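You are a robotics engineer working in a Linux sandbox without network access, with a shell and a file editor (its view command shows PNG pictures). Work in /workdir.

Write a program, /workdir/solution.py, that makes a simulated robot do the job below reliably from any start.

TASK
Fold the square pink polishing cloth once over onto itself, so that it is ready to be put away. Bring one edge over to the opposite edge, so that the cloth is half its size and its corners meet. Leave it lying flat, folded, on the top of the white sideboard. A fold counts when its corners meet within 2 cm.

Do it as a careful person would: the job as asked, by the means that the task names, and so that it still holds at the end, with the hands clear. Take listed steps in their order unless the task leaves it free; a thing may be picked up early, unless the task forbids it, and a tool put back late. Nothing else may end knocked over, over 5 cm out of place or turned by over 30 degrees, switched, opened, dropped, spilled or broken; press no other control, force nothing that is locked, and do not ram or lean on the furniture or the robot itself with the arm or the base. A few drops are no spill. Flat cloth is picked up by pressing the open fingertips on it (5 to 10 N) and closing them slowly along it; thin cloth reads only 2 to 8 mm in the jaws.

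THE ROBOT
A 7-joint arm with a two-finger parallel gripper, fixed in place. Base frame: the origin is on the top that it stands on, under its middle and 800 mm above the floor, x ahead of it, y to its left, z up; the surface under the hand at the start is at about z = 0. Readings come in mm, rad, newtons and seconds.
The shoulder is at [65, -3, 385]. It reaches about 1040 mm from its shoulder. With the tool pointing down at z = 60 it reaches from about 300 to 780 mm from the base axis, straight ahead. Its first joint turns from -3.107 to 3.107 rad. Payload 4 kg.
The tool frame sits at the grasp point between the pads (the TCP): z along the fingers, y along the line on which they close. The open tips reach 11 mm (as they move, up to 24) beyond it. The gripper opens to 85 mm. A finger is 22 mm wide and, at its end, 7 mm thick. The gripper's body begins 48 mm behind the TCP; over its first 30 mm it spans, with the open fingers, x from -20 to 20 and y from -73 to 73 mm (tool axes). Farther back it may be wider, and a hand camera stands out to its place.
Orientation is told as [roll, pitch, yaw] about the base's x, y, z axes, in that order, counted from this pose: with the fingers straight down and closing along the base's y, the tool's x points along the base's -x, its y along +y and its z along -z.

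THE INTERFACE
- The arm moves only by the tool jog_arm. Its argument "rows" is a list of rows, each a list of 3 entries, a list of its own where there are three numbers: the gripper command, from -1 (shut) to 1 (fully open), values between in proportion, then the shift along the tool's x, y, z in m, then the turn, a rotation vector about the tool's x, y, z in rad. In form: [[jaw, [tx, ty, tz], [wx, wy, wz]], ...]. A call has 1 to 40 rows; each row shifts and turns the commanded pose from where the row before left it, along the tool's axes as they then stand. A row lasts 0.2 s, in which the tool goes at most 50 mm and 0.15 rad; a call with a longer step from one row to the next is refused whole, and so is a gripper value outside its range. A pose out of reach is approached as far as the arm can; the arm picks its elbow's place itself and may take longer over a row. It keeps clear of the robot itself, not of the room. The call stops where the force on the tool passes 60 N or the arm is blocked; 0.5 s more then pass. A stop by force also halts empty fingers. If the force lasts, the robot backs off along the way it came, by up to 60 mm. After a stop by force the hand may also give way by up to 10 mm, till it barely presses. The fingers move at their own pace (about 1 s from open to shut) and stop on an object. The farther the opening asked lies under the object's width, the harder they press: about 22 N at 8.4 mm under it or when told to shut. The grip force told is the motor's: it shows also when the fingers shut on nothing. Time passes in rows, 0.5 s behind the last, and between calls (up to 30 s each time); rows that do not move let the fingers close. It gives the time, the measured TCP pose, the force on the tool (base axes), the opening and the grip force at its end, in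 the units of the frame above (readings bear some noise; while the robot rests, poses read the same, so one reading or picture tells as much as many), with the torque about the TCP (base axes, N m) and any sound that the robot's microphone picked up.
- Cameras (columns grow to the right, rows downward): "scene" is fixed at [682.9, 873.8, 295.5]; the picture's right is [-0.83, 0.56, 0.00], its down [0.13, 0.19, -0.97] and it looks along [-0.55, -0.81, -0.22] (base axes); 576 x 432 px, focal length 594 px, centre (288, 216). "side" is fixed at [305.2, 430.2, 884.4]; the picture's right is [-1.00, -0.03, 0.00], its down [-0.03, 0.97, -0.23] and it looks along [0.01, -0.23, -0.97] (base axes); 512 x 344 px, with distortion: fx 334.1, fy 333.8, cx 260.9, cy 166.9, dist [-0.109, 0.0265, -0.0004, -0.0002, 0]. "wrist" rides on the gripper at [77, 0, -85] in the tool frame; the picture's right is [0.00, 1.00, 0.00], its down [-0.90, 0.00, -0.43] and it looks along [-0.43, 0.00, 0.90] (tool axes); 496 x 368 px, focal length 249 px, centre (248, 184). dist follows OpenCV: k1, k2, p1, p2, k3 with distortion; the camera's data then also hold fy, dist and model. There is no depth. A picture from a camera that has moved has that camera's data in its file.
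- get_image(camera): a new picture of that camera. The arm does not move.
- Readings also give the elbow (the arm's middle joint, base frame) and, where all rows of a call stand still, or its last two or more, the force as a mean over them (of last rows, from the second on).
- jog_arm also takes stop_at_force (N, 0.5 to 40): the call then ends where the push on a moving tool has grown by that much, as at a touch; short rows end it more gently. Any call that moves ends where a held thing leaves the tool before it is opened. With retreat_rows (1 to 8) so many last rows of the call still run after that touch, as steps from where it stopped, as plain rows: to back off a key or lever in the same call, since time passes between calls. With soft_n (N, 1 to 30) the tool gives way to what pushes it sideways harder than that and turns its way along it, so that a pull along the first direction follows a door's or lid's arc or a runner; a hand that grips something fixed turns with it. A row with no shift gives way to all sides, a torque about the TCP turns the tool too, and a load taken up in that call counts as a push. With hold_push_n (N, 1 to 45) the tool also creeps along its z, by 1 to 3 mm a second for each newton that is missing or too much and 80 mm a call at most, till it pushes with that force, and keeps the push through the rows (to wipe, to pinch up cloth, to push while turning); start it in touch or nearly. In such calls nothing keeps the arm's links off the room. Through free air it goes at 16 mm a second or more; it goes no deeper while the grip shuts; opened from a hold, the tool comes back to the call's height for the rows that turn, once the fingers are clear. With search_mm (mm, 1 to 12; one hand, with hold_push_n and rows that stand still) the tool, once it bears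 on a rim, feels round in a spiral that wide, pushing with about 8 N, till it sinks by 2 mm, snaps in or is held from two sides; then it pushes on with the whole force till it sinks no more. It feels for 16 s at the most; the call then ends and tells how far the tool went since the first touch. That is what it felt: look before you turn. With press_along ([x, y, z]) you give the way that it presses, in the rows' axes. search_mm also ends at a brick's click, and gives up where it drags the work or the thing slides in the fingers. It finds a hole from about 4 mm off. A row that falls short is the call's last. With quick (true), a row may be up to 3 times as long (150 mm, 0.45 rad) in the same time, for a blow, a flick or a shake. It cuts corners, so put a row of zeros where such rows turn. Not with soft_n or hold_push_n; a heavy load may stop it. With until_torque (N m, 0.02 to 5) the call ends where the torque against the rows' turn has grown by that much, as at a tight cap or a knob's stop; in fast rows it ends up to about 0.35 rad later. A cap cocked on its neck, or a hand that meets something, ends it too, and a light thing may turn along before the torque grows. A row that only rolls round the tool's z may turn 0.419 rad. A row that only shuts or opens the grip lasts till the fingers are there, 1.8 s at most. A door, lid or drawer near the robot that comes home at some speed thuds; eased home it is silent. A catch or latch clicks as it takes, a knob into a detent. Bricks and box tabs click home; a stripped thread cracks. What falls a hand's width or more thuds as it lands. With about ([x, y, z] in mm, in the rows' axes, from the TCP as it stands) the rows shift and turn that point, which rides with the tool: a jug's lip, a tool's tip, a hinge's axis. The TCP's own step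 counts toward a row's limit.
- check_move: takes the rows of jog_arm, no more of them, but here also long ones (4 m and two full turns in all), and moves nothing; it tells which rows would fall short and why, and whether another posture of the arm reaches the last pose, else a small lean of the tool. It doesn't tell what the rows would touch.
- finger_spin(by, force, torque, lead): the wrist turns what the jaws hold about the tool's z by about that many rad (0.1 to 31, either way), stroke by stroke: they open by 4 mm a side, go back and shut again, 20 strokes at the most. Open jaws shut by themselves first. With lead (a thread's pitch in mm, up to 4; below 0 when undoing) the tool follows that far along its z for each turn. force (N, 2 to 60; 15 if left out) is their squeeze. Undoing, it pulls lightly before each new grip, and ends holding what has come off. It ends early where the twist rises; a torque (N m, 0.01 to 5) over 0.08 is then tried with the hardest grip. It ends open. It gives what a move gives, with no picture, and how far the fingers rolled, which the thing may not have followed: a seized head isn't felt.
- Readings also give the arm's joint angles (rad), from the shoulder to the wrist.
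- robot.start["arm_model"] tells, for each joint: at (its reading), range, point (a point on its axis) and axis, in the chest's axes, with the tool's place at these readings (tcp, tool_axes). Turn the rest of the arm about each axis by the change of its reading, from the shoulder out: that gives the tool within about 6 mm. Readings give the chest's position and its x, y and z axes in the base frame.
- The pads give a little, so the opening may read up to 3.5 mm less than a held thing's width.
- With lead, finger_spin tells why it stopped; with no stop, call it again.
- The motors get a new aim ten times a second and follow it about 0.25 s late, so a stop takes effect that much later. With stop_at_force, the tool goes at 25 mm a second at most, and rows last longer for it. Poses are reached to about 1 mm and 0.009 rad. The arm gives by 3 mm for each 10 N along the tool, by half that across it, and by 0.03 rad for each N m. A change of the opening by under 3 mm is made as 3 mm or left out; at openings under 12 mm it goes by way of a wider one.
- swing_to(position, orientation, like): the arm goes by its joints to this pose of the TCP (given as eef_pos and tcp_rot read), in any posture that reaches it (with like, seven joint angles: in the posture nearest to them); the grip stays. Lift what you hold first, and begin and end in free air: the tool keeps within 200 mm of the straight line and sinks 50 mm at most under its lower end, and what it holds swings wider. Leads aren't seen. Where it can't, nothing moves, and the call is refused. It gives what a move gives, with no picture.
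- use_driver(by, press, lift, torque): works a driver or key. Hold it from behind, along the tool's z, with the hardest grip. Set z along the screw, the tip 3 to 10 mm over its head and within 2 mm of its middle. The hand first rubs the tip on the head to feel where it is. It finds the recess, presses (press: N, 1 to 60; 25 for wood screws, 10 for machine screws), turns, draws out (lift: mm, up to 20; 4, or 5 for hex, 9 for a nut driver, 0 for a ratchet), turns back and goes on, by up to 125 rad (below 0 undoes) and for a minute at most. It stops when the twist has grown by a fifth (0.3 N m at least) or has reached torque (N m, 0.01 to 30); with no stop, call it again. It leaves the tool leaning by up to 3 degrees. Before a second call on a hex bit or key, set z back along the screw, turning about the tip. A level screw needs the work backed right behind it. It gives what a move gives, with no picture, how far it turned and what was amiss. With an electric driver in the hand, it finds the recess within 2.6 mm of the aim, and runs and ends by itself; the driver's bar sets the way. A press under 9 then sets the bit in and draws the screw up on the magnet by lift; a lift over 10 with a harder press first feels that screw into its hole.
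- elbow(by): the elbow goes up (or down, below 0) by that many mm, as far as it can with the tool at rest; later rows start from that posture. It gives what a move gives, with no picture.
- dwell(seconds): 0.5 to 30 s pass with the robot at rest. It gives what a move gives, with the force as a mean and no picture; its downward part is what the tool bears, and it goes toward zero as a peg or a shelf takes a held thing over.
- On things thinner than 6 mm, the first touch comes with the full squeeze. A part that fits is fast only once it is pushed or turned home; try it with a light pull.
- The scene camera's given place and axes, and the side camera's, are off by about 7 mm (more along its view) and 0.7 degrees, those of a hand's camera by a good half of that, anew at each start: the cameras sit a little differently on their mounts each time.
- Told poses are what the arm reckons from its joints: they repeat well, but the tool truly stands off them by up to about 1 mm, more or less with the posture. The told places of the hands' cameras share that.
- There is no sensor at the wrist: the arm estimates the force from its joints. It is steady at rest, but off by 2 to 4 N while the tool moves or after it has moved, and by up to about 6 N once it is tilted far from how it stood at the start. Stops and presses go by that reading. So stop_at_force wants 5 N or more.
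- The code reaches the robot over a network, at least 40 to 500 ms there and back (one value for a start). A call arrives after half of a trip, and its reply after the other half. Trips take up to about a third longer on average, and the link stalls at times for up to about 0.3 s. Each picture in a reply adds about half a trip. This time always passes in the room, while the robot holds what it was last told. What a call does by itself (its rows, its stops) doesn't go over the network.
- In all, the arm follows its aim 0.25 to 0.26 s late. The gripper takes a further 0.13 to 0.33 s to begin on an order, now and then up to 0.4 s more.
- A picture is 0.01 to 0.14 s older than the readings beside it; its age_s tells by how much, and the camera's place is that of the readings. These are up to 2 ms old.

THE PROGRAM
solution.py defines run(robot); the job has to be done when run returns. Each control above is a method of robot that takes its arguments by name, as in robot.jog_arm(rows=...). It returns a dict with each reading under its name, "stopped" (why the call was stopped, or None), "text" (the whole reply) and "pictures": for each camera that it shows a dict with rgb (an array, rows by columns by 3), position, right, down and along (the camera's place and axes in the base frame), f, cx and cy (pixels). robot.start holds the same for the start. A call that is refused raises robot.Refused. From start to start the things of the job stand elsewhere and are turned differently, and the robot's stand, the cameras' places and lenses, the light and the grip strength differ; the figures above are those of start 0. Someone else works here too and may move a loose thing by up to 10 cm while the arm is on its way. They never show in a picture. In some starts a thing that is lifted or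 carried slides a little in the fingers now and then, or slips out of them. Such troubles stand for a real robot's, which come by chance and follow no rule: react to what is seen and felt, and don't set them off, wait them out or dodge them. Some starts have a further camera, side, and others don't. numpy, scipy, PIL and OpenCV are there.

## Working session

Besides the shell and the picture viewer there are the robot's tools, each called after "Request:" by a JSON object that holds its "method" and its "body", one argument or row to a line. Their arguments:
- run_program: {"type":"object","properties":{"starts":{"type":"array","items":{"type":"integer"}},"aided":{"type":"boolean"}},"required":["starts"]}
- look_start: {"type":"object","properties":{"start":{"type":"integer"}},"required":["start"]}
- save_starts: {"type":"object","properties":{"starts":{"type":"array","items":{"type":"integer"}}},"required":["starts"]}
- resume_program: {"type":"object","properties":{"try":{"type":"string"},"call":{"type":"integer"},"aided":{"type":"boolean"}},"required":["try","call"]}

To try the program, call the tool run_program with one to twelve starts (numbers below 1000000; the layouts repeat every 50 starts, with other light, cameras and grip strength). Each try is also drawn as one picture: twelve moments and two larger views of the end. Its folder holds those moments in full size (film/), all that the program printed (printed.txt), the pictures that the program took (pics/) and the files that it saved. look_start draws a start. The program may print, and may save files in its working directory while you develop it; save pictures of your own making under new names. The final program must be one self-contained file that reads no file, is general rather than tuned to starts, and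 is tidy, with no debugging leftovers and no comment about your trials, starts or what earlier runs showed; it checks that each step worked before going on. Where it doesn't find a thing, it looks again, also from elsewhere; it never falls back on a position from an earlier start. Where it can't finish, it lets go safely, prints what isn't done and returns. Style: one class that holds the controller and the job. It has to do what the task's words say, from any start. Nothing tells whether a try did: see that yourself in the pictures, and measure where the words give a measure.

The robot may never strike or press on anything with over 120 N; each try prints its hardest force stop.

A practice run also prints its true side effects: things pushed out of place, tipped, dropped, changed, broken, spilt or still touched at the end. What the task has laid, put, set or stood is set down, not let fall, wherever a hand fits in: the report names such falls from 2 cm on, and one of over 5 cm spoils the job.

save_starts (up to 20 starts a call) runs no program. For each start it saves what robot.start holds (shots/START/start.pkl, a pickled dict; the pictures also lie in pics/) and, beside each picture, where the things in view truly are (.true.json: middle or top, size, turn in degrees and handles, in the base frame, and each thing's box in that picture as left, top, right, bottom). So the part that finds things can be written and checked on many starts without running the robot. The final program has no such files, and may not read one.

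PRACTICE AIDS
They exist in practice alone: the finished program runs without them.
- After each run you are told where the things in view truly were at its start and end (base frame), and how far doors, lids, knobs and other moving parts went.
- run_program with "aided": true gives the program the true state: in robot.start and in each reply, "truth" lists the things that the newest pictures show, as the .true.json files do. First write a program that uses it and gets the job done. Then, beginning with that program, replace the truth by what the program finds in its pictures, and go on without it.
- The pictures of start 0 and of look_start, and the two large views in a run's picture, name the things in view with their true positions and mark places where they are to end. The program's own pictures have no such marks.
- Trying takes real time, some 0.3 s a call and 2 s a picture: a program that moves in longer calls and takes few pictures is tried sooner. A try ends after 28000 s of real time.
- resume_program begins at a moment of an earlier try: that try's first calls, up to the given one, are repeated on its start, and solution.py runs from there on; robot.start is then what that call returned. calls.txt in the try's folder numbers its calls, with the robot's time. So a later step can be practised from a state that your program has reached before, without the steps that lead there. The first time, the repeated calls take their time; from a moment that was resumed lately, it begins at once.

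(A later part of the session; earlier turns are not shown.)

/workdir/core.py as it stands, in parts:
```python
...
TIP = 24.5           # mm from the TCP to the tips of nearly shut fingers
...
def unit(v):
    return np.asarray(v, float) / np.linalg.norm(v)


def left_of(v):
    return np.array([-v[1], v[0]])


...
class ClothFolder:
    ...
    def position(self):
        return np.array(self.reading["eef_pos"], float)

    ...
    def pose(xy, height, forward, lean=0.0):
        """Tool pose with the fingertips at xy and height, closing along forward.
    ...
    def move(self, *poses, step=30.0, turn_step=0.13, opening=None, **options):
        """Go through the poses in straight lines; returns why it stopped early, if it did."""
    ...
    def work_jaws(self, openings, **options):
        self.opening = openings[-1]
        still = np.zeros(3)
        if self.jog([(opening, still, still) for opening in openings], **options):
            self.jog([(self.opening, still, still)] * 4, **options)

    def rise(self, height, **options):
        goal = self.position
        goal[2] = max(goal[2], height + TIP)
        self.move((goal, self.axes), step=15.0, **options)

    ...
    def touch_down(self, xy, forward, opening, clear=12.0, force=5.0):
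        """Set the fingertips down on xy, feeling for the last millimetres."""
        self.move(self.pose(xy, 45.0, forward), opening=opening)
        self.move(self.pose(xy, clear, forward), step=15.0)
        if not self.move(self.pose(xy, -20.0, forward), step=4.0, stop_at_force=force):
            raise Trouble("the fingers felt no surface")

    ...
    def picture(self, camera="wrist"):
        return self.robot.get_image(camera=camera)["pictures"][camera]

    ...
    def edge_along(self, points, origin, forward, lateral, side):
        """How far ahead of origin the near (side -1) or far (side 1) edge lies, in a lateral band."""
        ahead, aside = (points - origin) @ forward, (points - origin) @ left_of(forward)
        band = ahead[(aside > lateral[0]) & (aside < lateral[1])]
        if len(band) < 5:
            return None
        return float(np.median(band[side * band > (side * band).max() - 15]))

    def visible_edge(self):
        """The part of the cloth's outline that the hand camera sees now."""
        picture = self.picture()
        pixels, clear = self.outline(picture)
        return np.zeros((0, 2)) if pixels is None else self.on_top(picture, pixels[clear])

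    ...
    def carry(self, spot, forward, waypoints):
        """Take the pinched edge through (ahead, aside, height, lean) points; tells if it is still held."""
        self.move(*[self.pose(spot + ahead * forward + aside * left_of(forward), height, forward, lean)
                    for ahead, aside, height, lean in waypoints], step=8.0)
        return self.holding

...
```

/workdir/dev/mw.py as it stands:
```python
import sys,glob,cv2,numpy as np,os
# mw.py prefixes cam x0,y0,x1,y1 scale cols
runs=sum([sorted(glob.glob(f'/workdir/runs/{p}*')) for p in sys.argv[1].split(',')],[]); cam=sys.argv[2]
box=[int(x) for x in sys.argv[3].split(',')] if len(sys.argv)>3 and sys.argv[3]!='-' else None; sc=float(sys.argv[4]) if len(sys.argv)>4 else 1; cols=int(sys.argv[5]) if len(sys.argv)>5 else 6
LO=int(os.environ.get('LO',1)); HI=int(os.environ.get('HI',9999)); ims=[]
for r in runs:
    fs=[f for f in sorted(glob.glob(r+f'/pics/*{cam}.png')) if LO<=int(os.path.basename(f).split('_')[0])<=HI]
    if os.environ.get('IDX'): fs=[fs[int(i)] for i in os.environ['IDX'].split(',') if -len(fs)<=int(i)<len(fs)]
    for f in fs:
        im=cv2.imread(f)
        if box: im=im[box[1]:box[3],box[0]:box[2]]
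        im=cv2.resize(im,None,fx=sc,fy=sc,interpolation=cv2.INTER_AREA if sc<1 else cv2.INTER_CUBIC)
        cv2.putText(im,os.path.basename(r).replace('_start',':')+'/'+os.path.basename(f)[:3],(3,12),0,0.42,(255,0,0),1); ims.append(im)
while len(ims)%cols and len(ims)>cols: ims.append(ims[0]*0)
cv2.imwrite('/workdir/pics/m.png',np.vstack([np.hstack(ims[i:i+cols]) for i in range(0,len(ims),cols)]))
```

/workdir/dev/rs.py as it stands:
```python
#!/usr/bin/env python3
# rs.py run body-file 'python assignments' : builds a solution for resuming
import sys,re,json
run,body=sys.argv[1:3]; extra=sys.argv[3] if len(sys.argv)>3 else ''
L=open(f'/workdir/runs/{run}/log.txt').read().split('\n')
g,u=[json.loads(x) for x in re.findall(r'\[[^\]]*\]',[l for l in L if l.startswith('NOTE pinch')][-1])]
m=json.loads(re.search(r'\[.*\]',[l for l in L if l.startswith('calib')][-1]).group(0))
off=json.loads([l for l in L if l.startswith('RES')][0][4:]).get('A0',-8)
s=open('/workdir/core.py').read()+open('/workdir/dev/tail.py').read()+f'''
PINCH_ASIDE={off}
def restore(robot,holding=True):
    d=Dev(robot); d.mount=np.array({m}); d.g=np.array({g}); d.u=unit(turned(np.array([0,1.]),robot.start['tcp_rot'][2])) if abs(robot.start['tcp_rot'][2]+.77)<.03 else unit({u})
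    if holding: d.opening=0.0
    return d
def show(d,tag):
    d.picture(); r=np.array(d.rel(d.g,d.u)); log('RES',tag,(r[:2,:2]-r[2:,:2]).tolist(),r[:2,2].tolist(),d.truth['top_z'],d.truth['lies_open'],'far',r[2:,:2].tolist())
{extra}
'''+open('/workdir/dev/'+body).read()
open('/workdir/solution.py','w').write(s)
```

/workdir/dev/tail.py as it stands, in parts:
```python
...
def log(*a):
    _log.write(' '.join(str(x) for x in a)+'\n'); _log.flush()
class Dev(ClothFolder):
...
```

```bash
cd /workdir && cat dev/e18.py | head -50; cat > dev/f5.py <<'E'
def run(robot):
    d=restore(robot,False); g,u=d.g,d.u; v=left_of(u); W=lambda s,l=0:g+u*s+v*l
    far=d.edge_along(d.visible_edge(),g,u,(-10,10),1); log('far',far); show(d,'before')
    d.move(d.pose(W(far-10),45,u),opening=40); d.move(d.pose(W(far-10),HG,u),step=8)
    d.work_jaws([40]*2+list(np.linspace(40,0,8))+[0]*3); show(d,'grip w %.1f'%d.reading['width'])
    for way in WAY(far):
        d.carry(g,u,way); show(d,str(np.round(way).tolist()))
    d.work_jaws([30]*3); d.rise(40); d.move(d.pose(W(165,20),170,u)); show(d,'free')
    d.move(d.pose(g+u*20,30,u,-25))
E
python3 dev/rs.py 026_start56 f5.py 'HG=4;WAY=lambda far:[[(far-25,5,18,0),(far-55,12,24,0)],[(far-40,22,24,0),(far-25,20,20,0)],[(far-13,10,12,0),(far-9,0,6,0)]]'
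```

```text
SEED=18
def run(robot):
    r=seeded(robot); k=which(robot)
    q={0:dict(e=0,off=100),1:dict(e=0,off=70),2:dict(e=0,off=45),3:dict(e=0,off=25),4:dict(e=2,off=70),5:dict(e=2,off=45),6:dict(e=1,off=70),8:dict(e=3,off=70)}[k]
    a=K(robot); a.setup(edge=EDGES[q['e']],hu=500,hz=110); m=1 if q['e']%2==0 else -1
    F,u=farframe(a); v=rot2(u,np.pi/2)
    g=(a.cor('nf')+a.cor('nw'))/2+v*m*q['off']+u*(21.5-15-a.bulge*(1-(q['off']/120)**2))
    a.pinch(g,u,30); q['w']=a.last['width']; a.pic('wrist')
    go=lambda pts,**kw:a.path([T(g+u*x,h,u,l) for x,h,l in pts],step=8,**kw)
    go(PP['a'][0]); a.pic('scene'); q['A']=relc(a,g,u,m)
    go(PP['a'][1]); a.pic('scene'); q['B']=relc(a,g,u,m)
    go([(85,16,-35)]); a.pic('scene'); q['C']=relc(a,g,u,m)
    go([(125,16,-20)]); a.pic('scene'); q['D']=relc(a,g,u,m)
    far=((a.cor('fw')+a.cor('ff'))/2-g)@u-6
    go([(175,14,0),(far,6,0)]); a.pic('scene'); q['E']=relc(a,g,u,m)
    a.still([J(30)]*3); a.go(P(a.p,100),jaw=-1); a.go(P(a.home+u*60,160)); a.pic('wrist','scene'); q['g']=a.gaps()[::m]; q['top']=a.truth['top_z']
    print('RES',json.dumps(q))
```

Request:
{"method": "resume_program", "body": {
  "try": "026_start56",
  "call": 41,
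  "aided": true
}}

```text
start 56: the program ran to its end; ended at 114 s after 17 calls; force stops 0; side effects: none; picture: runs/037_start56/film.png
truly, at the start (base frame, mm): polishing cloth middle [439.0, 309.0, 1.0], its own corners [[431.0, 484.0, 1.0], [268.0, 309.0, 1.0], [443.0, 143.0, 1.0], [606.0, 317.0, 1.0]], 100% lying open; sideboard top top [406.0, 301.0, 0.0], turned -135.0 degrees
truly, at the end (base frame, mm): polishing cloth middle [471.0, 343.0, 3.0], its own corners [[425.0, 476.0, 1.0], [407.0, 443.0, 3.0], [593.0, 312.0, 4.0], [597.0, 306.0, 1.0]], 51% lying open; sideboard top top [406.0, 301.0, 0.0], turned -135.0 degrees; top sideboard drawer middle [359.0, 348.0, -170.0], slid to 0.0 (shut 0.0, open 308.0); bottom right findings cabinet drawer middle [700.0, 438.0, 29.0], slid to 0.0 (shut 0.0, open 125.0); third right findings cabinet drawer middle [700.0, 438.0, 102.0], slid to 0.0 (shut 0.0, open 125.0); second right findings cabinet drawer middle [700.0, 438.0, 175.0], slid to 0.0 (shut 0.0, open 125.0); top right findings cabinet drawer middle [700.0, 438.0, 248.0], slid to 0.0 (shut 0.0, open 125.0)
truly, parts that move: bottom right findings cabinet drawer slides from 0 (shut) to 125 (open) mm: 0 at the start, 0 to 0 on the way, 0 at the end; third right findings cabinet drawer slides from 0 (shut) to 125 (open) mm: 0 at the start, 0 to 0 on the way, 0 at the end; second right findings cabinet drawer slides from 0 (shut) to 125 (open) mm: 0 at the start, 0 to 0 on the way, 0 at the end; top right findings cabinet drawer slides from 0 (shut) to 125 (open) mm: 0 at the start, 0 to 0 on the way, 0 at the end; top sideboard drawer slides from 0 (shut) to 308 (open) mm: 0 at the start, 0 to 0 on the way, 0 at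 the end; bottom third findings cabinet drawer slides from 0 (shut) to 125 (open) mm: 0 at the start, 0 to 0 on the way, 0 at the end; third third findings cabinet drawer slides from 0 (shut) to 125 (open) mm: 0 at the start, 0 to 0 on the way, 0 at the end
```

```bash
cd /workdir && grep -h -E "RES|^far" runs/037*/log.txt; python3 dev/mw.py 037 wrist 0,0,496,260 0.54 6
```

```text
far 224.4412704446316
RES before [[1, 3], [-45, -7]] [5, 3] 22.0 0.51 far [[225, -100], [229, 142]]
RES grip w 1.6 [[1, 3], [-44, -7]] [6, 3] 23.0 0.51 far [[225, -100], [229, 142]]
RES [[199.0, 5.0, 18.0, 0.0], [169.0, 12.0, 24.0, 0.0]] [[-9, 35], [-35, -12]] [2, 3] 30.0 0.51 far [[225, -100], [229, 142]]
RES [[184.0, 22.0, 24.0, 0.0], [199.0, 20.0, 20.0, 0.0]] [[9, 32], [-35, -11]] [3, 3] 25.0 0.51 far [[226, -100], [229, 143]]
RES [[211.0, 10.0, 12.0, 0.0], [215.0, 0.0, 6.0, 0.0]] [[2, 7], [-37, -10]] [4, 3] 24.0 0.51 far [[226, -100], [229, 142]]
RES free [[1, 7], [-36, -10]] [4, 3] 23.0 0.51 far [[226, -100], [229, 142]]
```

View /workdir/pics/m.png

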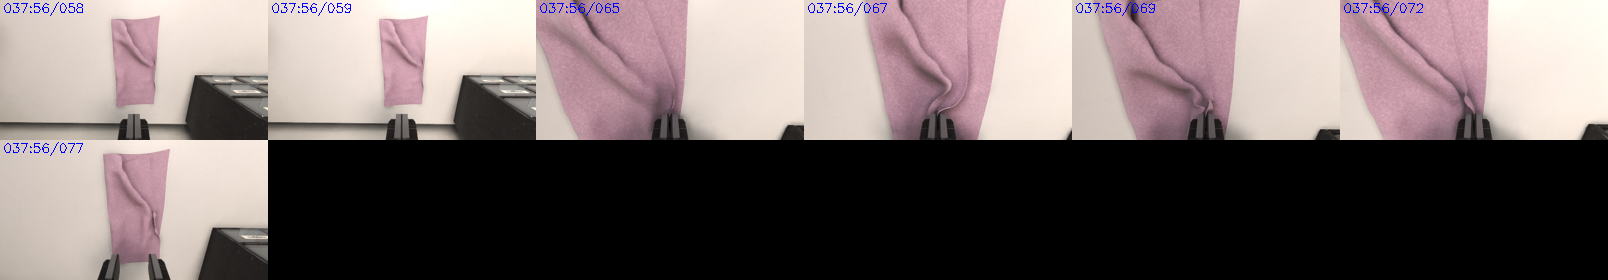

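```bash
cd /workdir && cat > dev/f6.py <<'E'
def run(robot):
    d=Dev(robot); d.picture(); C=np.array(d.truth['own_corners'])[:,:2]; u=unit(left_of(C[3]-C[0])); v=left_of(u); d.u=u; d.g=(C[0]+C[3])/2-225*u; g=d.g; W=lambda s,l=0:g+u*s+v*l
    n=unit([-1,1]); front=FRONT-g@n; show(d,'before')
    d.move(d.pose(d.position[:2],60,u))
    d.touch_down(W(165,PL),u,60,clear=22)
    for over in OVER:
        p=W(165,PL)+n*(front-120+over)
        d.move(d.pose(p,d.position[2]-TIP,u),step=12,hold_push_n=5); show(d,'over %d'%over); d.picture('scene')
    d.move(d.pose(W(165,PL+30),d.position[2]-TIP,u),step=12,hold_push_n=5)
    d.rise(40); d.move(d.pose(W(165,50),170,u)); show(d,'free')
    d.move(d.pose(g+u*20,30,u,-25))
E
python3 dev/rs.py 026_start56 f6.py 'FRONT=130;PL=-20;OVER=[70,115]'; grep -h -A1 truth runs/016_start356/log.txt | head -3; tail -3 runs/016_start356/calls.txt; sed -n 19,24p runs/016_start356/calls.txt
```

```text
43 69.3 s jog_arm
44 69.6 s get_image
45 70.8 s jog_arm
19 31.2 s jog_arm
20 33.1 s jog_arm
21 34.3 s jog_arm
22 34.5 s get_image
23 36.2 s jog_arm
24 38.3 s jog_arm
```

Request:
{"method": "resume_program", "body": {
  "try": "026_start56",
  "call": 21,
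  "aided": true
}}

```text
start 56: the program ran to its end; ended at 78 s after 17 calls; force stops 0; side effects: none; picture: runs/038_start56/film.png
truly, at the start (base frame, mm): polishing cloth middle [439.0, 309.0, 1.0], its own corners [[431.0, 484.0, 1.0], [268.0, 309.0, 1.0], [443.0, 143.0, 1.0], [606.0, 317.0, 1.0]], 100% lying open; sideboard top top [406.0, 301.0, 0.0], turned -135.0 degrees
truly, at the end (base frame, mm): polishing cloth middle [451.0, 369.0, 2.0], its own corners [[401.0, 498.0, 1.0], [397.0, 493.0, 2.0], [575.0, 334.0, 4.0], [575.0, 330.0, 1.0]], 52% lying open; sideboard top top [406.0, 301.0, 0.0], turned -135.0 degrees; top sideboard drawer middle [359.0, 348.0, -170.0], slid to 0.0 (shut 0.0, open 308.0); bottom right findings cabinet drawer middle [700.0, 438.0, 29.0], slid to 0.0 (shut 0.0, open 125.0); third right findings cabinet drawer middle [700.0, 438.0, 102.0], slid to 0.0 (shut 0.0, open 125.0); second right findings cabinet drawer middle [700.0, 438.0, 175.0], slid to 0.0 (shut 0.0, open 125.0); top right findings cabinet drawer middle [700.0, 438.0, 248.0], slid to 0.0 (shut 0.0, open 125.0)
truly, parts that move: bottom right findings cabinet drawer slides from 0 (shut) to 125 (open) mm: 0 at the start, 0 to 0 on the way, 0 at the end; third right findings cabinet drawer slides from 0 (shut) to 125 (open) mm: 0 at the start, 0 to 0 on the way, 0 at the end; second right findings cabinet drawer slides from 0 (shut) to 125 (open) mm: 0 at the start, 0 to 0 on the way, 0 at the end; top right findings cabinet drawer slides from 0 (shut) to 125 (open) mm: 0 at the start, 0 to 0 on the way, 0 at the end; top sideboard drawer slides from 0 (shut) to 308 (open) mm: 0 at the start, 0 to 0 on the way, 0 at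 the end; bottom third findings cabinet drawer slides from 0 (shut) to 125 (open) mm: 0 at the start, 0 to 0 on the way, 0 at the end; third third findings cabinet drawer slides from 0 (shut) to 125 (open) mm: 0 at the start, 0 to 0 on the way, 0 at the end; middle sideboard drawer slides from 0 (shut) to 308 (open) mm: 0 at the start, 0 to 0 on the way, 0 at the end
```

Request:
{"method": "resume_program", "body": {
  "try": "016_start356",
  "call": 21,
  "aided": true
}}

```text
start 356: the program ran to its end; ended at 56 s after 17 calls; force stops 0; side effects: none; picture: runs/039_start356/film.png
truly, at the start (base frame, mm): polishing cloth middle [439.0, 309.0, 1.0], its own corners [[431.0, 484.0, 1.0], [268.0, 309.0, 1.0], [443.0, 143.0, 1.0], [606.0, 317.0, 1.0]], 100% lying open; sideboard top top [406.0, 301.0, 0.0], turned -135.0 degrees
truly, at the end (base frame, mm): polishing cloth middle [388.0, 367.0, 2.0], its own corners [[341.0, 496.0, 1.0], [343.0, 494.0, 4.0], [513.0, 326.0, 4.0], [509.0, 322.0, 1.0]], 51% lying open; sideboard top top [406.0, 301.0, 0.0], turned -135.0 degrees; top sideboard drawer middle [359.0, 348.0, -170.0], slid to 0.0 (shut 0.0, open 308.0); third right findings cabinet drawer middle [700.0, 438.0, 102.0], slid to 0.0 (shut 0.0, open 125.0); bottom right findings cabinet drawer middle [700.0, 438.0, 29.0], slid to 0.0 (shut 0.0, open 125.0); second right findings cabinet drawer middle [700.0, 438.0, 175.0], slid to 0.0 (shut 0.0, open 125.0)
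truly, parts that move: top sideboard drawer slides from 0 (shut) to 308 (open) mm: 0 at the start, 0 to 0 on the way, 0 at the end; third right findings cabinet drawer slides from 0 (shut) to 125 (open) mm: 0 at the start, 0 to 0 on the way, 0 at the end; second right findings cabinet drawer slides from 0 (shut) to 125 (open) mm: 0 at the start, 0 to 0 on the way, 0 at the end; bottom right findings cabinet drawer slides from 0 (shut) to 125 (open) mm: 0 at the start, 0 to 0 on the way, 0 at the end; top right findings cabinet drawer slides from 0 (shut) to 125 (open) mm: 0 at the start, 0 to 0 on the way, 0 at the end; third third findings cabinet drawer slides from 0 (shut) to 125 (open) mm: 0 at the start, 0 to 0 on the way, 0 at the end; second third findings cabinet drawer slides from 0 (shut) to 125 (open) mm: 0 at the start, 0 to 0 on the way, 0 at the end; bottom third findings cabinet drawer slides from 0 (shut) to 125 (open) mm: 0 at the start, 0 to 0 on the way, 0 at the end
```

```bash
cd /workdir && grep -h -E "RES|^far" runs/03[89]*/log.txt; python3 - <<'E'
import cv2,glob,numpy as np
rows=[]
for r in sorted(glob.glob('/workdir/runs/03[89]*')):
    fs=sorted(glob.glob(r+'/pics/*scene.png'))[-2:]+sorted(glob.glob(r+'/pics/*wrist.png'))[-2:]
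    rows.append(np.hstack([cv2.resize(cv2.imread(f),(400,300)) for f in fs]))
cv2.imwrite('/workdir/pics/m.png',np.vstack(rows))
E
```

```text
RES before [[3, 3], [-45, -9]] [4, 3] 27.0 0.5 far [[225, -121], [225, 121]]
RES over 70 [[3, 3], [-43, 5]] [4, -57] 15.0 0.41 far [[229, 48], [231, 224]]
RES over 115 [[2, 3], [-10, 6]] [4, -107] 15.0 0.32 far [[230, 94], [229, 224]]
RES free [[3, 3], [-6, -1]] [4, 2] 14.0 0.52 far [[226, -88], [226, 154]]
RES before [[6, 1], [-84, -63]] [4, 6] 17.0 0.5 far [[225, -121], [225, 121]]
RES over 70 [[6, 0], [-80, -8]] [4, 6] 19.0 0.43 far [[225, -1], [224, 183]]
RES over 115 [[6, 1], [-36, 54]] [4, -79] 15.0 0.34 far [[224, 43], [225, 177]]
RES free [[6, 0], [0, -3]] [4, 4] 15.0 0.51 far [[225, -89], [225, 153]]
```

View /workdir/pics/m.png

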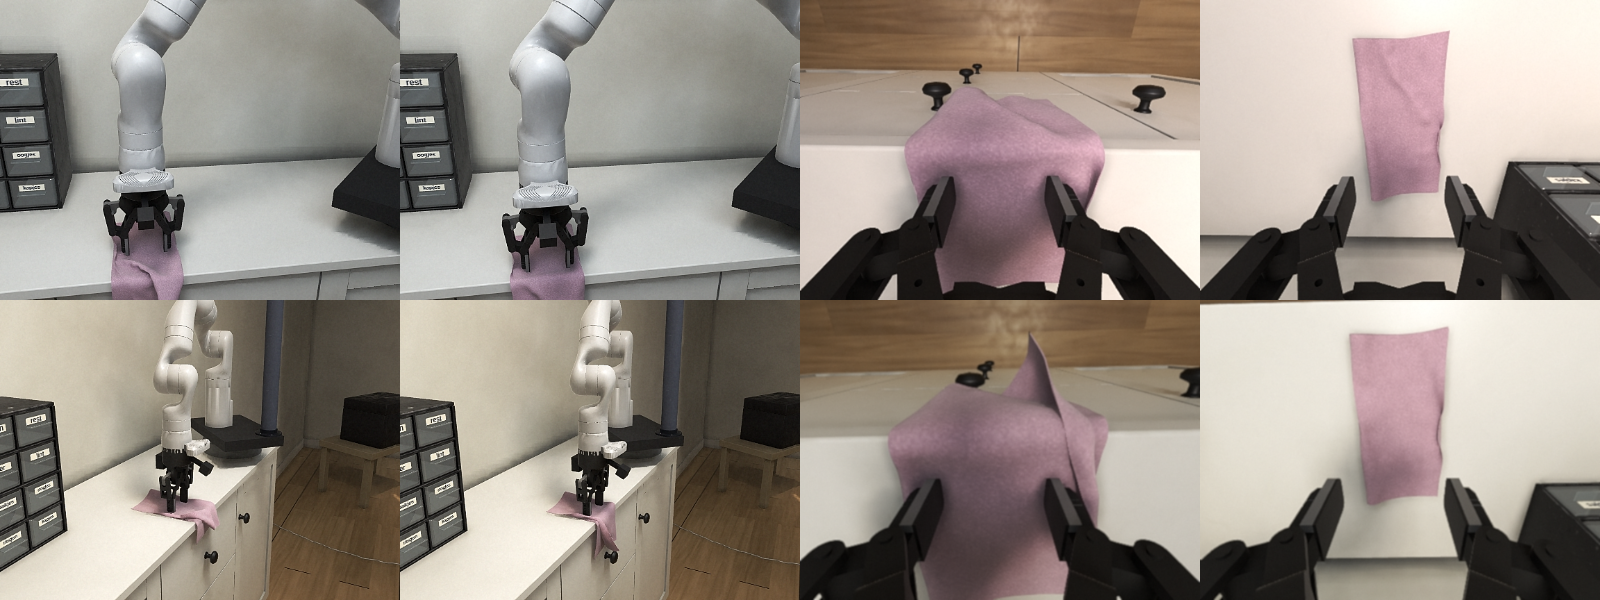

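```bash
cd /workdir && cat core.py
```

```text
"""Fold a square cloth once over onto itself with one hand."""
import cv2
import numpy as np
from scipy.optimize import least_squares
from scipy.spatial.transform import Rotation

TOOL_DOWN = np.diag([-1.0, 1.0, -1.0])   # the tool's axes at zero roll, pitch and yaw
TIP = 24.5           # mm from the TCP to the tips of nearly shut fingers
CLOTH_Z = 1.0        # mm, height of the cloth's outline when it lies flat
LOOK_Z = 290.0       # mm, TCP height at which the hand camera sees the whole cloth
BITE = 21.5          # mm of the edge that the inner finger gathers
PINCH_OPENING = 30.0
PINCH_ASIDE = -8.0   # mm to the left of the edge's middle
DETOUR = 18.0
CARRY_HEIGHT = 24.0
ROOM = 175.0         # mm of bare top wanted round the cloth's middle
HELD_WIDTH = 0.6     # mm; shut jaws that read less are empty


class Trouble(Exception):
    """A step did not work."""


def unit(v):
    return np.asarray(v, float) / np.linalg.norm(v)


def left_of(v):
    return np.array([-v[1], v[0]])


def heading(v):
    return float(np.arctan2(v[1], v[0]))


def angle_between(a, b):
    return float(np.arctan2(left_of(a) @ b, a @ b))


def turned(v, angle):
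    return v * np.cos(angle) + left_of(v) * np.sin(angle)


class ClothFolder:
    """The controller and the job. Lengths are in mm, in the base frame."""

    def __init__(self, robot):
        self.robot = robot
        self.reading = robot.start
        self.opening = float(robot.start["width"])
        self.mount = np.zeros(6)     # the hand camera's error: shift, then turn

    # ---------------------------------------------------------------- motion

    @property
    def position(self):
        return np.array(self.reading["eef_pos"], float)

    @property
    def axes(self):
        return Rotation.from_euler("xyz", self.reading["tcp_rot"]).as_matrix() @ TOOL_DOWN

    @property
    def holding(self):
        return self.opening == 0 and self.reading["width"] > HELD_WIDTH

    @staticmethod
    def pose(xy, height, forward, lean=0.0):
        """Tool pose with the fingertips at xy and height, closing along forward.

        The hand leans forward by lean degrees, so that its tips trail.
        """
        ahead, down = np.append(forward, 0.0), np.array([0.0, 0.0, -1.0])
        cos, sin = np.cos(np.radians(lean)), np.sin(np.radians(lean))
        y, z = ahead * cos + down * sin, down * cos - ahead * sin
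        return np.append(xy, height) - TIP * z, np.column_stack([np.cross(y, z), y, z])

    def command(self, control, **arguments):
        self.reading = getattr(self.robot, control)(**arguments)
        stopped = self.reading["stopped"]
        if stopped and "blocked" in stopped:
            raise Trouble("the arm was blocked")
        return stopped

    def jog(self, steps, **options):
        rows = [[float(np.clip(opening / 42.5 - 1, -1, 1)), [float(x) / 1000 for x in shift],
                 [float(x) for x in turn]] for opening, shift, turn in steps]
        for first in range(0, len(rows), 40):
            stopped = self.command("jog_arm", rows=rows[first:first + 40], **options)
            if stopped:
                return stopped
        return None

    def move(self, *poses, step=30.0, turn_step=0.13, opening=None, **options):
        """Go through the poses in straight lines; returns why it stopped early, if it did."""
        if opening is not None:
            self.opening = opening
        position, axes, steps = self.position, self.axes, []
        for goal, goal_axes in poses:
            turn = Rotation.from_matrix(axes.T @ goal_axes).as_rotvec()
            count = int(np.ceil(max(np.linalg.norm(goal - position) / step,
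                                    np.linalg.norm(turn) / turn_step, 1.0)))
            for _ in range(count):
                steps.append((self.opening, axes.T @ (goal - position) / count, turn / count))
                axes = axes @ Rotation.from_rotvec(turn / count).as_matrix()
            position = goal
        stopped = self.jog(steps, **options)
        if stopped and "left the tool" in stopped and self.opening > 0:
            return self.move(poses[-1], step=step, turn_step=turn_step, **options)
        return stopped

    def work_jaws(self, openings, **options):
        self.opening = openings[-1]
        still = np.zeros(3)
        if self.jog([(opening, still, still) for opening in openings], **options):
            self.jog([(self.opening, still, still)] * 4, **options)

    def rise(self, height, **options):
        goal = self.position
        goal[2] = max(goal[2], height + TIP)
        self.move((goal, self.axes), step=15.0, **options)

    def swing(self, xy, z, forward):
        """Go by the joints to a pose pointing down, with the elbow upright over the arm's line."""
        azimuth = heading(xy)
        wrist = (heading(forward) - azimuth + 1.5 * np.pi) % (2 * np.pi) - np.pi
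        yaw = (heading(forward) + 0.5 * np.pi) % (2 * np.pi) - np.pi
        self.command("swing_to", position=[float(xy[0]), float(xy[1]), float(z)], orientation=[0.0, 0.0, yaw],
                     like=[azimuth, 0.6, 0.0, 1.75, 0.0, 0.8, wrist])

    def touch_down(self, xy, forward, opening, clear=12.0, force=5.0):
        """Set the fingertips down on xy, feeling for the last millimetres."""
        self.move(self.pose(xy, 45.0, forward), opening=opening)
        self.move(self.pose(xy, clear, forward), step=15.0)
        if not self.move(self.pose(xy, -20.0, forward), step=4.0, stop_at_force=force):
            raise Trouble("the fingers felt no surface")

    # ---------------------------------------------------------------- vision

    def picture(self, camera="wrist"):
        return self.robot.get_image(camera=camera)["pictures"][camera]

    @staticmethod
    def camera_frame(picture, mount):
        axes = np.column_stack([picture["right"], picture["down"], picture["along"]])
        place = np.asarray(picture["position"], float) + axes @ mount[:3]
        return place, axes @ Rotation.from_rotvec(mount[3:]).as_matrix()

    def on_top(self, picture, pixels, z=CLOTH_Z, mount=None):
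        """Where the rays through these pixels meet the level plane at z."""
        place, axes = self.camera_frame(picture, self.mount if mount is None else mount)
        lens = np.array([[picture["f"], 0, picture["cx"]], [0, picture.get("fy", picture["f"]), picture["cy"]],
                         [0, 0, 1.0]])
        flat = cv2.undistortPoints(np.asarray(pixels, float).reshape(-1, 1, 2) + 0.5, lens,
                                   np.array(picture.get("dist", np.zeros(5)), float)).reshape(-1, 2)
        rays = np.column_stack([flat, np.ones(len(flat))]) @ axes.T
        return place[:2] + rays[:, :2] * (z - place[2]) / np.minimum(rays[:, 2:], -1e-3)

    def in_picture(self, picture, xy, z=CLOTH_Z):
        """The hand camera's pixels for points at height z."""
        place, axes = self.camera_frame(picture, self.mount)
        xy = np.asarray(xy, float)
        seen = (np.concatenate([xy, np.full(xy.shape[:-1] + (1,), z)], axis=-1) - place) @ axes
        return (picture["f"] * seen[..., :2] / np.maximum(seen[..., 2:], 1.0)
                + [picture["cx"] - 0.5, picture["cy"] - 0.5])

    @staticmethod
    def segment(picture):
        """Pinkness (above 0 on the cloth, whatever the colour cast) and brightness (1 on white)."""
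        rgb = cv2.GaussianBlur(np.asarray(picture["rgb"], np.float32), (0, 0), 1.0)
        total = rgb.sum(axis=2)
        bright = total / max(np.percentile(total, 95), 1.0)
        pink = (total - 3 * rgb[..., 1]) / (total + 60)
        white = np.percentile(pink[bright > 0.75], 15)
        lit = pink[bright > 0.3]
        peak = np.percentile(lit, 99.7)
        if peak - white < 0.06:
            return np.full_like(pink, -1.0), bright
        cloth = np.median(lit[lit > (white + peak) / 2])
        red = (rgb[..., 0] - rgb[..., 1]) / (total + 60)
        warm = (red > np.percentile(red[bright > 0.75], 15) + 0.005) & (bright > 0.18)
        return np.where(warm, (pink - white) / (cloth - white) - 0.5, -0.5).astype(np.float32), bright

    def outline(self, picture):
        """Pixels round the largest pink patch, and which of them are the cloth's own edge."""
        pink, bright = self.segment(picture)
        fine = cv2.resize(pink, None, fx=3, fy=3, interpolation=cv2.INTER_LINEAR) > 0
        contours, _ = cv2.findContours(fine.astype(np.uint8), cv2.RETR_EXTERNAL, cv2.CHAIN_APPROX_NONE)
        contour = max(contours, key=cv2.contourArea, default=None)
        if contour is None or cv2.contourArea(contour) < 9 * 300:
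            return None, None
        pixels = (contour[::3, 0] - 1) / 3.0
        hidden = np.pad(((bright < 0.35) & (pink < 0))[1:-1, 1:-1], 1, constant_values=True).astype(np.uint8)
        hidden = cv2.dilate(hidden, np.ones((13, 13), np.uint8))
        columns, rows = np.round(pixels).astype(int).T
        return pixels, hidden[rows, columns] == 0

    def sighting(self, pictures):
        """The cloth's rough middle, from the picture that shows most of it from above."""
        best, most = None, 20.0 ** 2
        for picture in pictures:
            pixels, _ = self.outline(picture)
            if pixels is not None:
                middle, sides, _ = cv2.minAreaRect(self.on_top(picture, pixels, mount=np.zeros(6)).astype(np.float32))
                shown = sides[0] * sides[1] * unit(picture["position"] - np.append(middle, 0.0))[2]
                if max(sides) < 450 and 250 < np.hypot(*middle) < 900 and shown > most:
                    best, most = np.array(middle), shown
        return best

    @staticmethod
    def corners_of(points, forward):
        """Near right, far right, far left and near left corner, as seen along forward."""
        angle = np.radians(cv2.minAreaRect(points.astype(np.float32))[2])
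        sides = [turned(np.array([1.0, 0.0]), angle + k * np.pi / 2) for k in range(4)]
        ahead = max(sides, key=lambda side: side @ forward)
        left = left_of(ahead)
        return np.array([points[np.argmax(points @ (a * ahead + b * left))]
                         for a, b in ((-1, -1), (1, -1), (1, 1), (-1, 1))])

    def calibrate(self, pictures):
        """Find the hand camera's error from the outline that several of its pictures must share.

        The first picture shows the whole cloth. Returns what is left of their disagreement.
        """
        outlines = [self.outline(picture) for picture in pictures]
        if any(pixels is None or clear.sum() < 40 for pixels, clear in outlines):
            return np.inf

        def mismatch(mount):
            whole = self.on_top(pictures[0], outlines[0][0], mount=mount)
            middle = whole.mean(axis=0)
            known = (whole - middle) @ [1, 1j]
            seen = np.concatenate([self.on_top(picture, pixels[clear][::4], mount=mount) - middle
                                   for picture, (pixels, clear) in zip(pictures[1:], outlines[1:])]) @ [1, 1j]
            return abs(seen) - np.interp(np.angle(seen), np.angle(known), abs(known), period=2 * np.pi)

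        spread = np.array([4.0, 4.0, 4.0, 0.007, 0.007, 0.007])
        fit = least_squares(lambda x: np.concatenate([mismatch(x * spread) / 1.5, x]), np.zeros(6), loss="soft_l1")
        left_over = np.percentile(abs(mismatch(fit.x * spread)), 80)
        if left_over < 2.5:
            self.mount = fit.x * spread
        return left_over

    def clearance_map(self, pictures, middle):
        """Grid points round the middle, and how far the bare top reaches round each."""
        cell = 5.0
        span = np.arange(-450, 451, cell)
        grid = np.stack(np.meshgrid(span + middle[0], span + middle[1]), axis=-1)
        free = np.zeros(grid.shape[:2], np.uint8)
        for picture in pictures:
            pink, bright = self.segment(picture)
            steep = np.hypot(cv2.Sobel(bright, cv2.CV_32F, 1, 0), cv2.Sobel(bright, cv2.CV_32F, 0, 1)) / 8
            cloth = cv2.dilate((pink > 0).astype(np.uint8), np.ones((13, 13), np.uint8)) > 0
            smooth = (((steep < 0.02) & (bright > 0.45)) | (cloth & (bright > 0.3))).astype(np.uint8)
            labels = cv2.connectedComponents(smooth, connectivity=4)[1]
            counts = np.bincount(labels[(pink > 0) & (labels > 0)], minlength=2)
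            pixels = self.in_picture(picture, grid).astype(np.float32)
            free |= cv2.remap((labels == max(np.argmax(counts), 1)).astype(np.uint8), pixels, None, cv2.INTER_NEAREST)
        free = cv2.morphologyEx(free, cv2.MORPH_CLOSE, np.ones((3, 3), np.uint8))
        return grid, cell * cv2.distanceTransform(np.pad(free, 1), cv2.DIST_L2, 5)[1:-1, 1:-1]

    # ---------------------------------------------------------------- finding the cloth

    def search(self):
        """The cloth's rough middle; looks again, from higher up and to the sides, if need be."""
        cameras = list(self.robot.start["pictures"])
        middle = self.sighting(self.robot.start["pictures"].values())
        forward = unit(self.position[:2])
        for turn in (0.0, 0.8, -0.8, 1.6):
            if middle is not None:
                return middle
            self.move(self.pose(self.position[:2], LOOK_Z, turned(forward, turn)), stop_at_force=15)
            middle = self.sighting([self.picture(camera) for camera in cameras])
        if middle is None:
            raise Trouble("the cloth was not found")
        return middle

    def overview(self, middle, forward):
        """Look down on the whole cloth; returns the picture and the outline on the top."""
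        for _ in range(4):
            self.swing(middle, LOOK_Z, forward)
            picture = self.picture()
            pixels, clear = self.outline(picture)
            if pixels is None:
                middle = self.sighting([self.picture(camera) for camera in self.robot.start["pictures"]])
                if middle is None:
                    break
                continue
            points = self.on_top(picture, pixels)
            if clear.mean() > 0.97:
                return picture, points
            corners = self.corners_of(points, forward)
            middle, forward = corners.mean(axis=0), self.direction_of(corners)
        raise Trouble("the cloth could not be seen whole")

    def survey(self, middle):
        """Measure the cloth from three views, which also give the hand camera's error."""
        forward = unit(middle)
        for _ in range(3):
            whole, points = self.overview(middle, forward)
            corners = self.corners_of(points, unit(middle))
            middle, forward = corners.mean(axis=0), self.direction_of(corners)
            self.swing(middle, LOOK_Z, -forward)
            reverse = self.picture()
            self.swing(middle, LOOK_Z, forward)
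            self.move(self.pose(corners[[0, 3]].mean(axis=0), 90.0, forward))
            close = self.picture()
            if self.calibrate([whole, reverse, close]) < 2.5:
                return self.on_top(whole, self.outline(whole)[0]), [whole, reverse]
        raise Trouble("the views of the cloth do not agree")

    @staticmethod
    def direction_of(corners):
        """The way from the near edge to the far one."""
        return unit(left_of(corners[0] + corners[1] - corners[2] - corners[3]))

    def edge_along(self, points, origin, forward, lateral, side):
        """How far ahead of origin the near (side -1) or far (side 1) edge lies, in a lateral band."""
        ahead, aside = (points - origin) @ forward, (points - origin) @ left_of(forward)
        band = ahead[(aside > lateral[0]) & (aside < lateral[1])]
        if len(band) < 5:
            return None
        return float(np.median(band[side * band > (side * band).max() - 15]))

    def visible_edge(self):
        """The part of the cloth's outline that the hand camera sees now."""
        picture = self.picture()
        pixels, clear = self.outline(picture)
        return np.zeros((0, 2)) if pixels is None else self.on_top(picture, pixels[clear])

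    def unmoved(self, points):
        seen = self.visible_edge()
        if len(seen) < 30:
            return False
        return np.percentile(np.linalg.norm(seen[::3, None] - points[None], axis=2).min(axis=1), 70) < 4.0

    # ---------------------------------------------------------------- the job

    def make_room(self, points, pictures):
        """Slide the cloth to where the hand has room to fold it away from the robot."""
        corners = self.corners_of(points, unit(points.mean(axis=0)))
        middle, forward = corners.mean(axis=0), self.direction_of(corners)
        grid, clearance = self.clearance_map(pictures, middle)
        cost = (np.linalg.norm(grid - middle, axis=-1) + 4 * np.maximum(ROOM - clearance, 0)
                + 4 * np.maximum(abs(np.linalg.norm(grid, axis=-1) - 535) - 55, 0))
        goal = grid.reshape(-1, 2)[np.argmin(cost)]
        turn = angle_between(forward, unit(goal))
        if abs(turn) < 0.4:
            turn = 0.0
        self.note("room", middle, goal, turn, clearance[90, 90])
        if np.linalg.norm(goal - middle) < 20 and not turn:
            return False
        self.touch_down(middle, forward, 70.0)
        self.move(self.pose(goal, self.position[2] - TIP, turned(forward, turn)), step=10.0, turn_step=0.08,
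                  hold_push_n=5)
        self.rise(60.0)
        return True

    def pinch_edge(self, points):
        """Pinch up the middle of the near edge; returns the spot, or None if the cloth has moved."""
        corners = self.corners_of(points, unit(points.mean(axis=0)))
        forward = self.direction_of(corners)
        spot = corners[[0, 3]].mean(axis=0) + PINCH_ASIDE * left_of(forward)
        self.move(self.pose(spot, 70.0, forward), opening=PINCH_OPENING)
        seen = self.visible_edge()
        edge = self.edge_along(seen, spot, forward, (-11, 11), -1)
        self.note("edge", edge, self.edge_along(points, spot, forward, (-11, 11), -1))
        edge = self.edge_along(points, spot, forward, (-11, 11), -1)
        spot = spot + forward * (edge + BITE - PINCH_OPENING / 2)
        self.touch_down(spot, forward, PINCH_OPENING)
        if not self.unmoved(points):
            self.rise(60.0)
            return None
        self.note("pinch", spot, forward)
        self.work_jaws([PINCH_OPENING] * 3 + list(np.linspace(PINCH_OPENING, 0, 8)) + [0.0] * 3, hold_push_n=6)
        return spot, forward

    def carry(self, spot, forward, waypoints):
        """Take the pinched edge through (ahead, aside, height, lean) points; tells if it is still held."""
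        self.move(*[self.pose(spot + ahead * forward + aside * left_of(forward), height, forward, lean)
                    for ahead, aside, height, lean in waypoints], step=8.0)
        return self.holding

    def fold_over(self, spot, forward, size):
        self.carry(spot, forward, [(8, 0, 12, 20), (30, 0, 14, 40), (55, 0, 14, 40)])
        self.picture()
        self.note("flip", spot, forward)
        D, H = DETOUR, CARRY_HEIGHT
        self.carry(spot, forward, [(85, 0.15 * D, 14 + 0.25 * (H - 14), 35), (125, 0.65 * D, 14 + 0.7 * (H - 14), 20), (size - 70, D, H, 0)])
        far = self.edge_along(self.visible_edge(), spot, forward, (-40, 60), 1)
        self.note("far", far)
        self.carry(spot, forward, [(far - 25, 0.9 * D, 0.83 * H, 0), (far - 13, 0.45 * D, 0.5 * H, 0), (far - 9, 0, 6, 0)])
        self.work_jaws([PINCH_OPENING] * 3)
        self.rise(40.0)
        self.note("laid", spot, forward)
        return spot + forward * far

    def pat(self, xy, forward):
        self.move(self.pose(self.position[:2], 32.0, forward), self.pose(xy, 32.0, forward),
                  self.pose(xy, 18.0, forward), opening=0.0)
        self.move(self.pose(xy, -10.0, forward), step=4.0, stop_at_force=6)
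        self.rise(32.0)

    def smooth(self, grip, forward, size):
        self.pat(grip - 9 * forward, forward)
        for aside in (0, -50, -100, 50, 100):
            self.pat(grip - 110 * forward + (aside - PINCH_ASIDE) * left_of(forward), forward)

    def note(self, *what):
        pass

    def run(self):
        middle = self.search()
        for _ in range(4):
            points, pictures = self.survey(middle)
            self.note("survey", points)
            middle = points.mean(axis=0)
            if self.make_room(points, pictures):
                middle = self.position[:2]
                continue
            pinched = self.pinch_edge(points)
            if pinched:
                break
        spot, forward = pinched
        size = np.sqrt(cv2.contourArea(points.astype(np.float32)))
        grip = self.fold_over(spot, forward, size)
        self.smooth(grip, forward, size)
        self.overview(grip - 60 * forward - PINCH_ASIDE * left_of(forward), forward)
        self.note("end", spot, forward)
```

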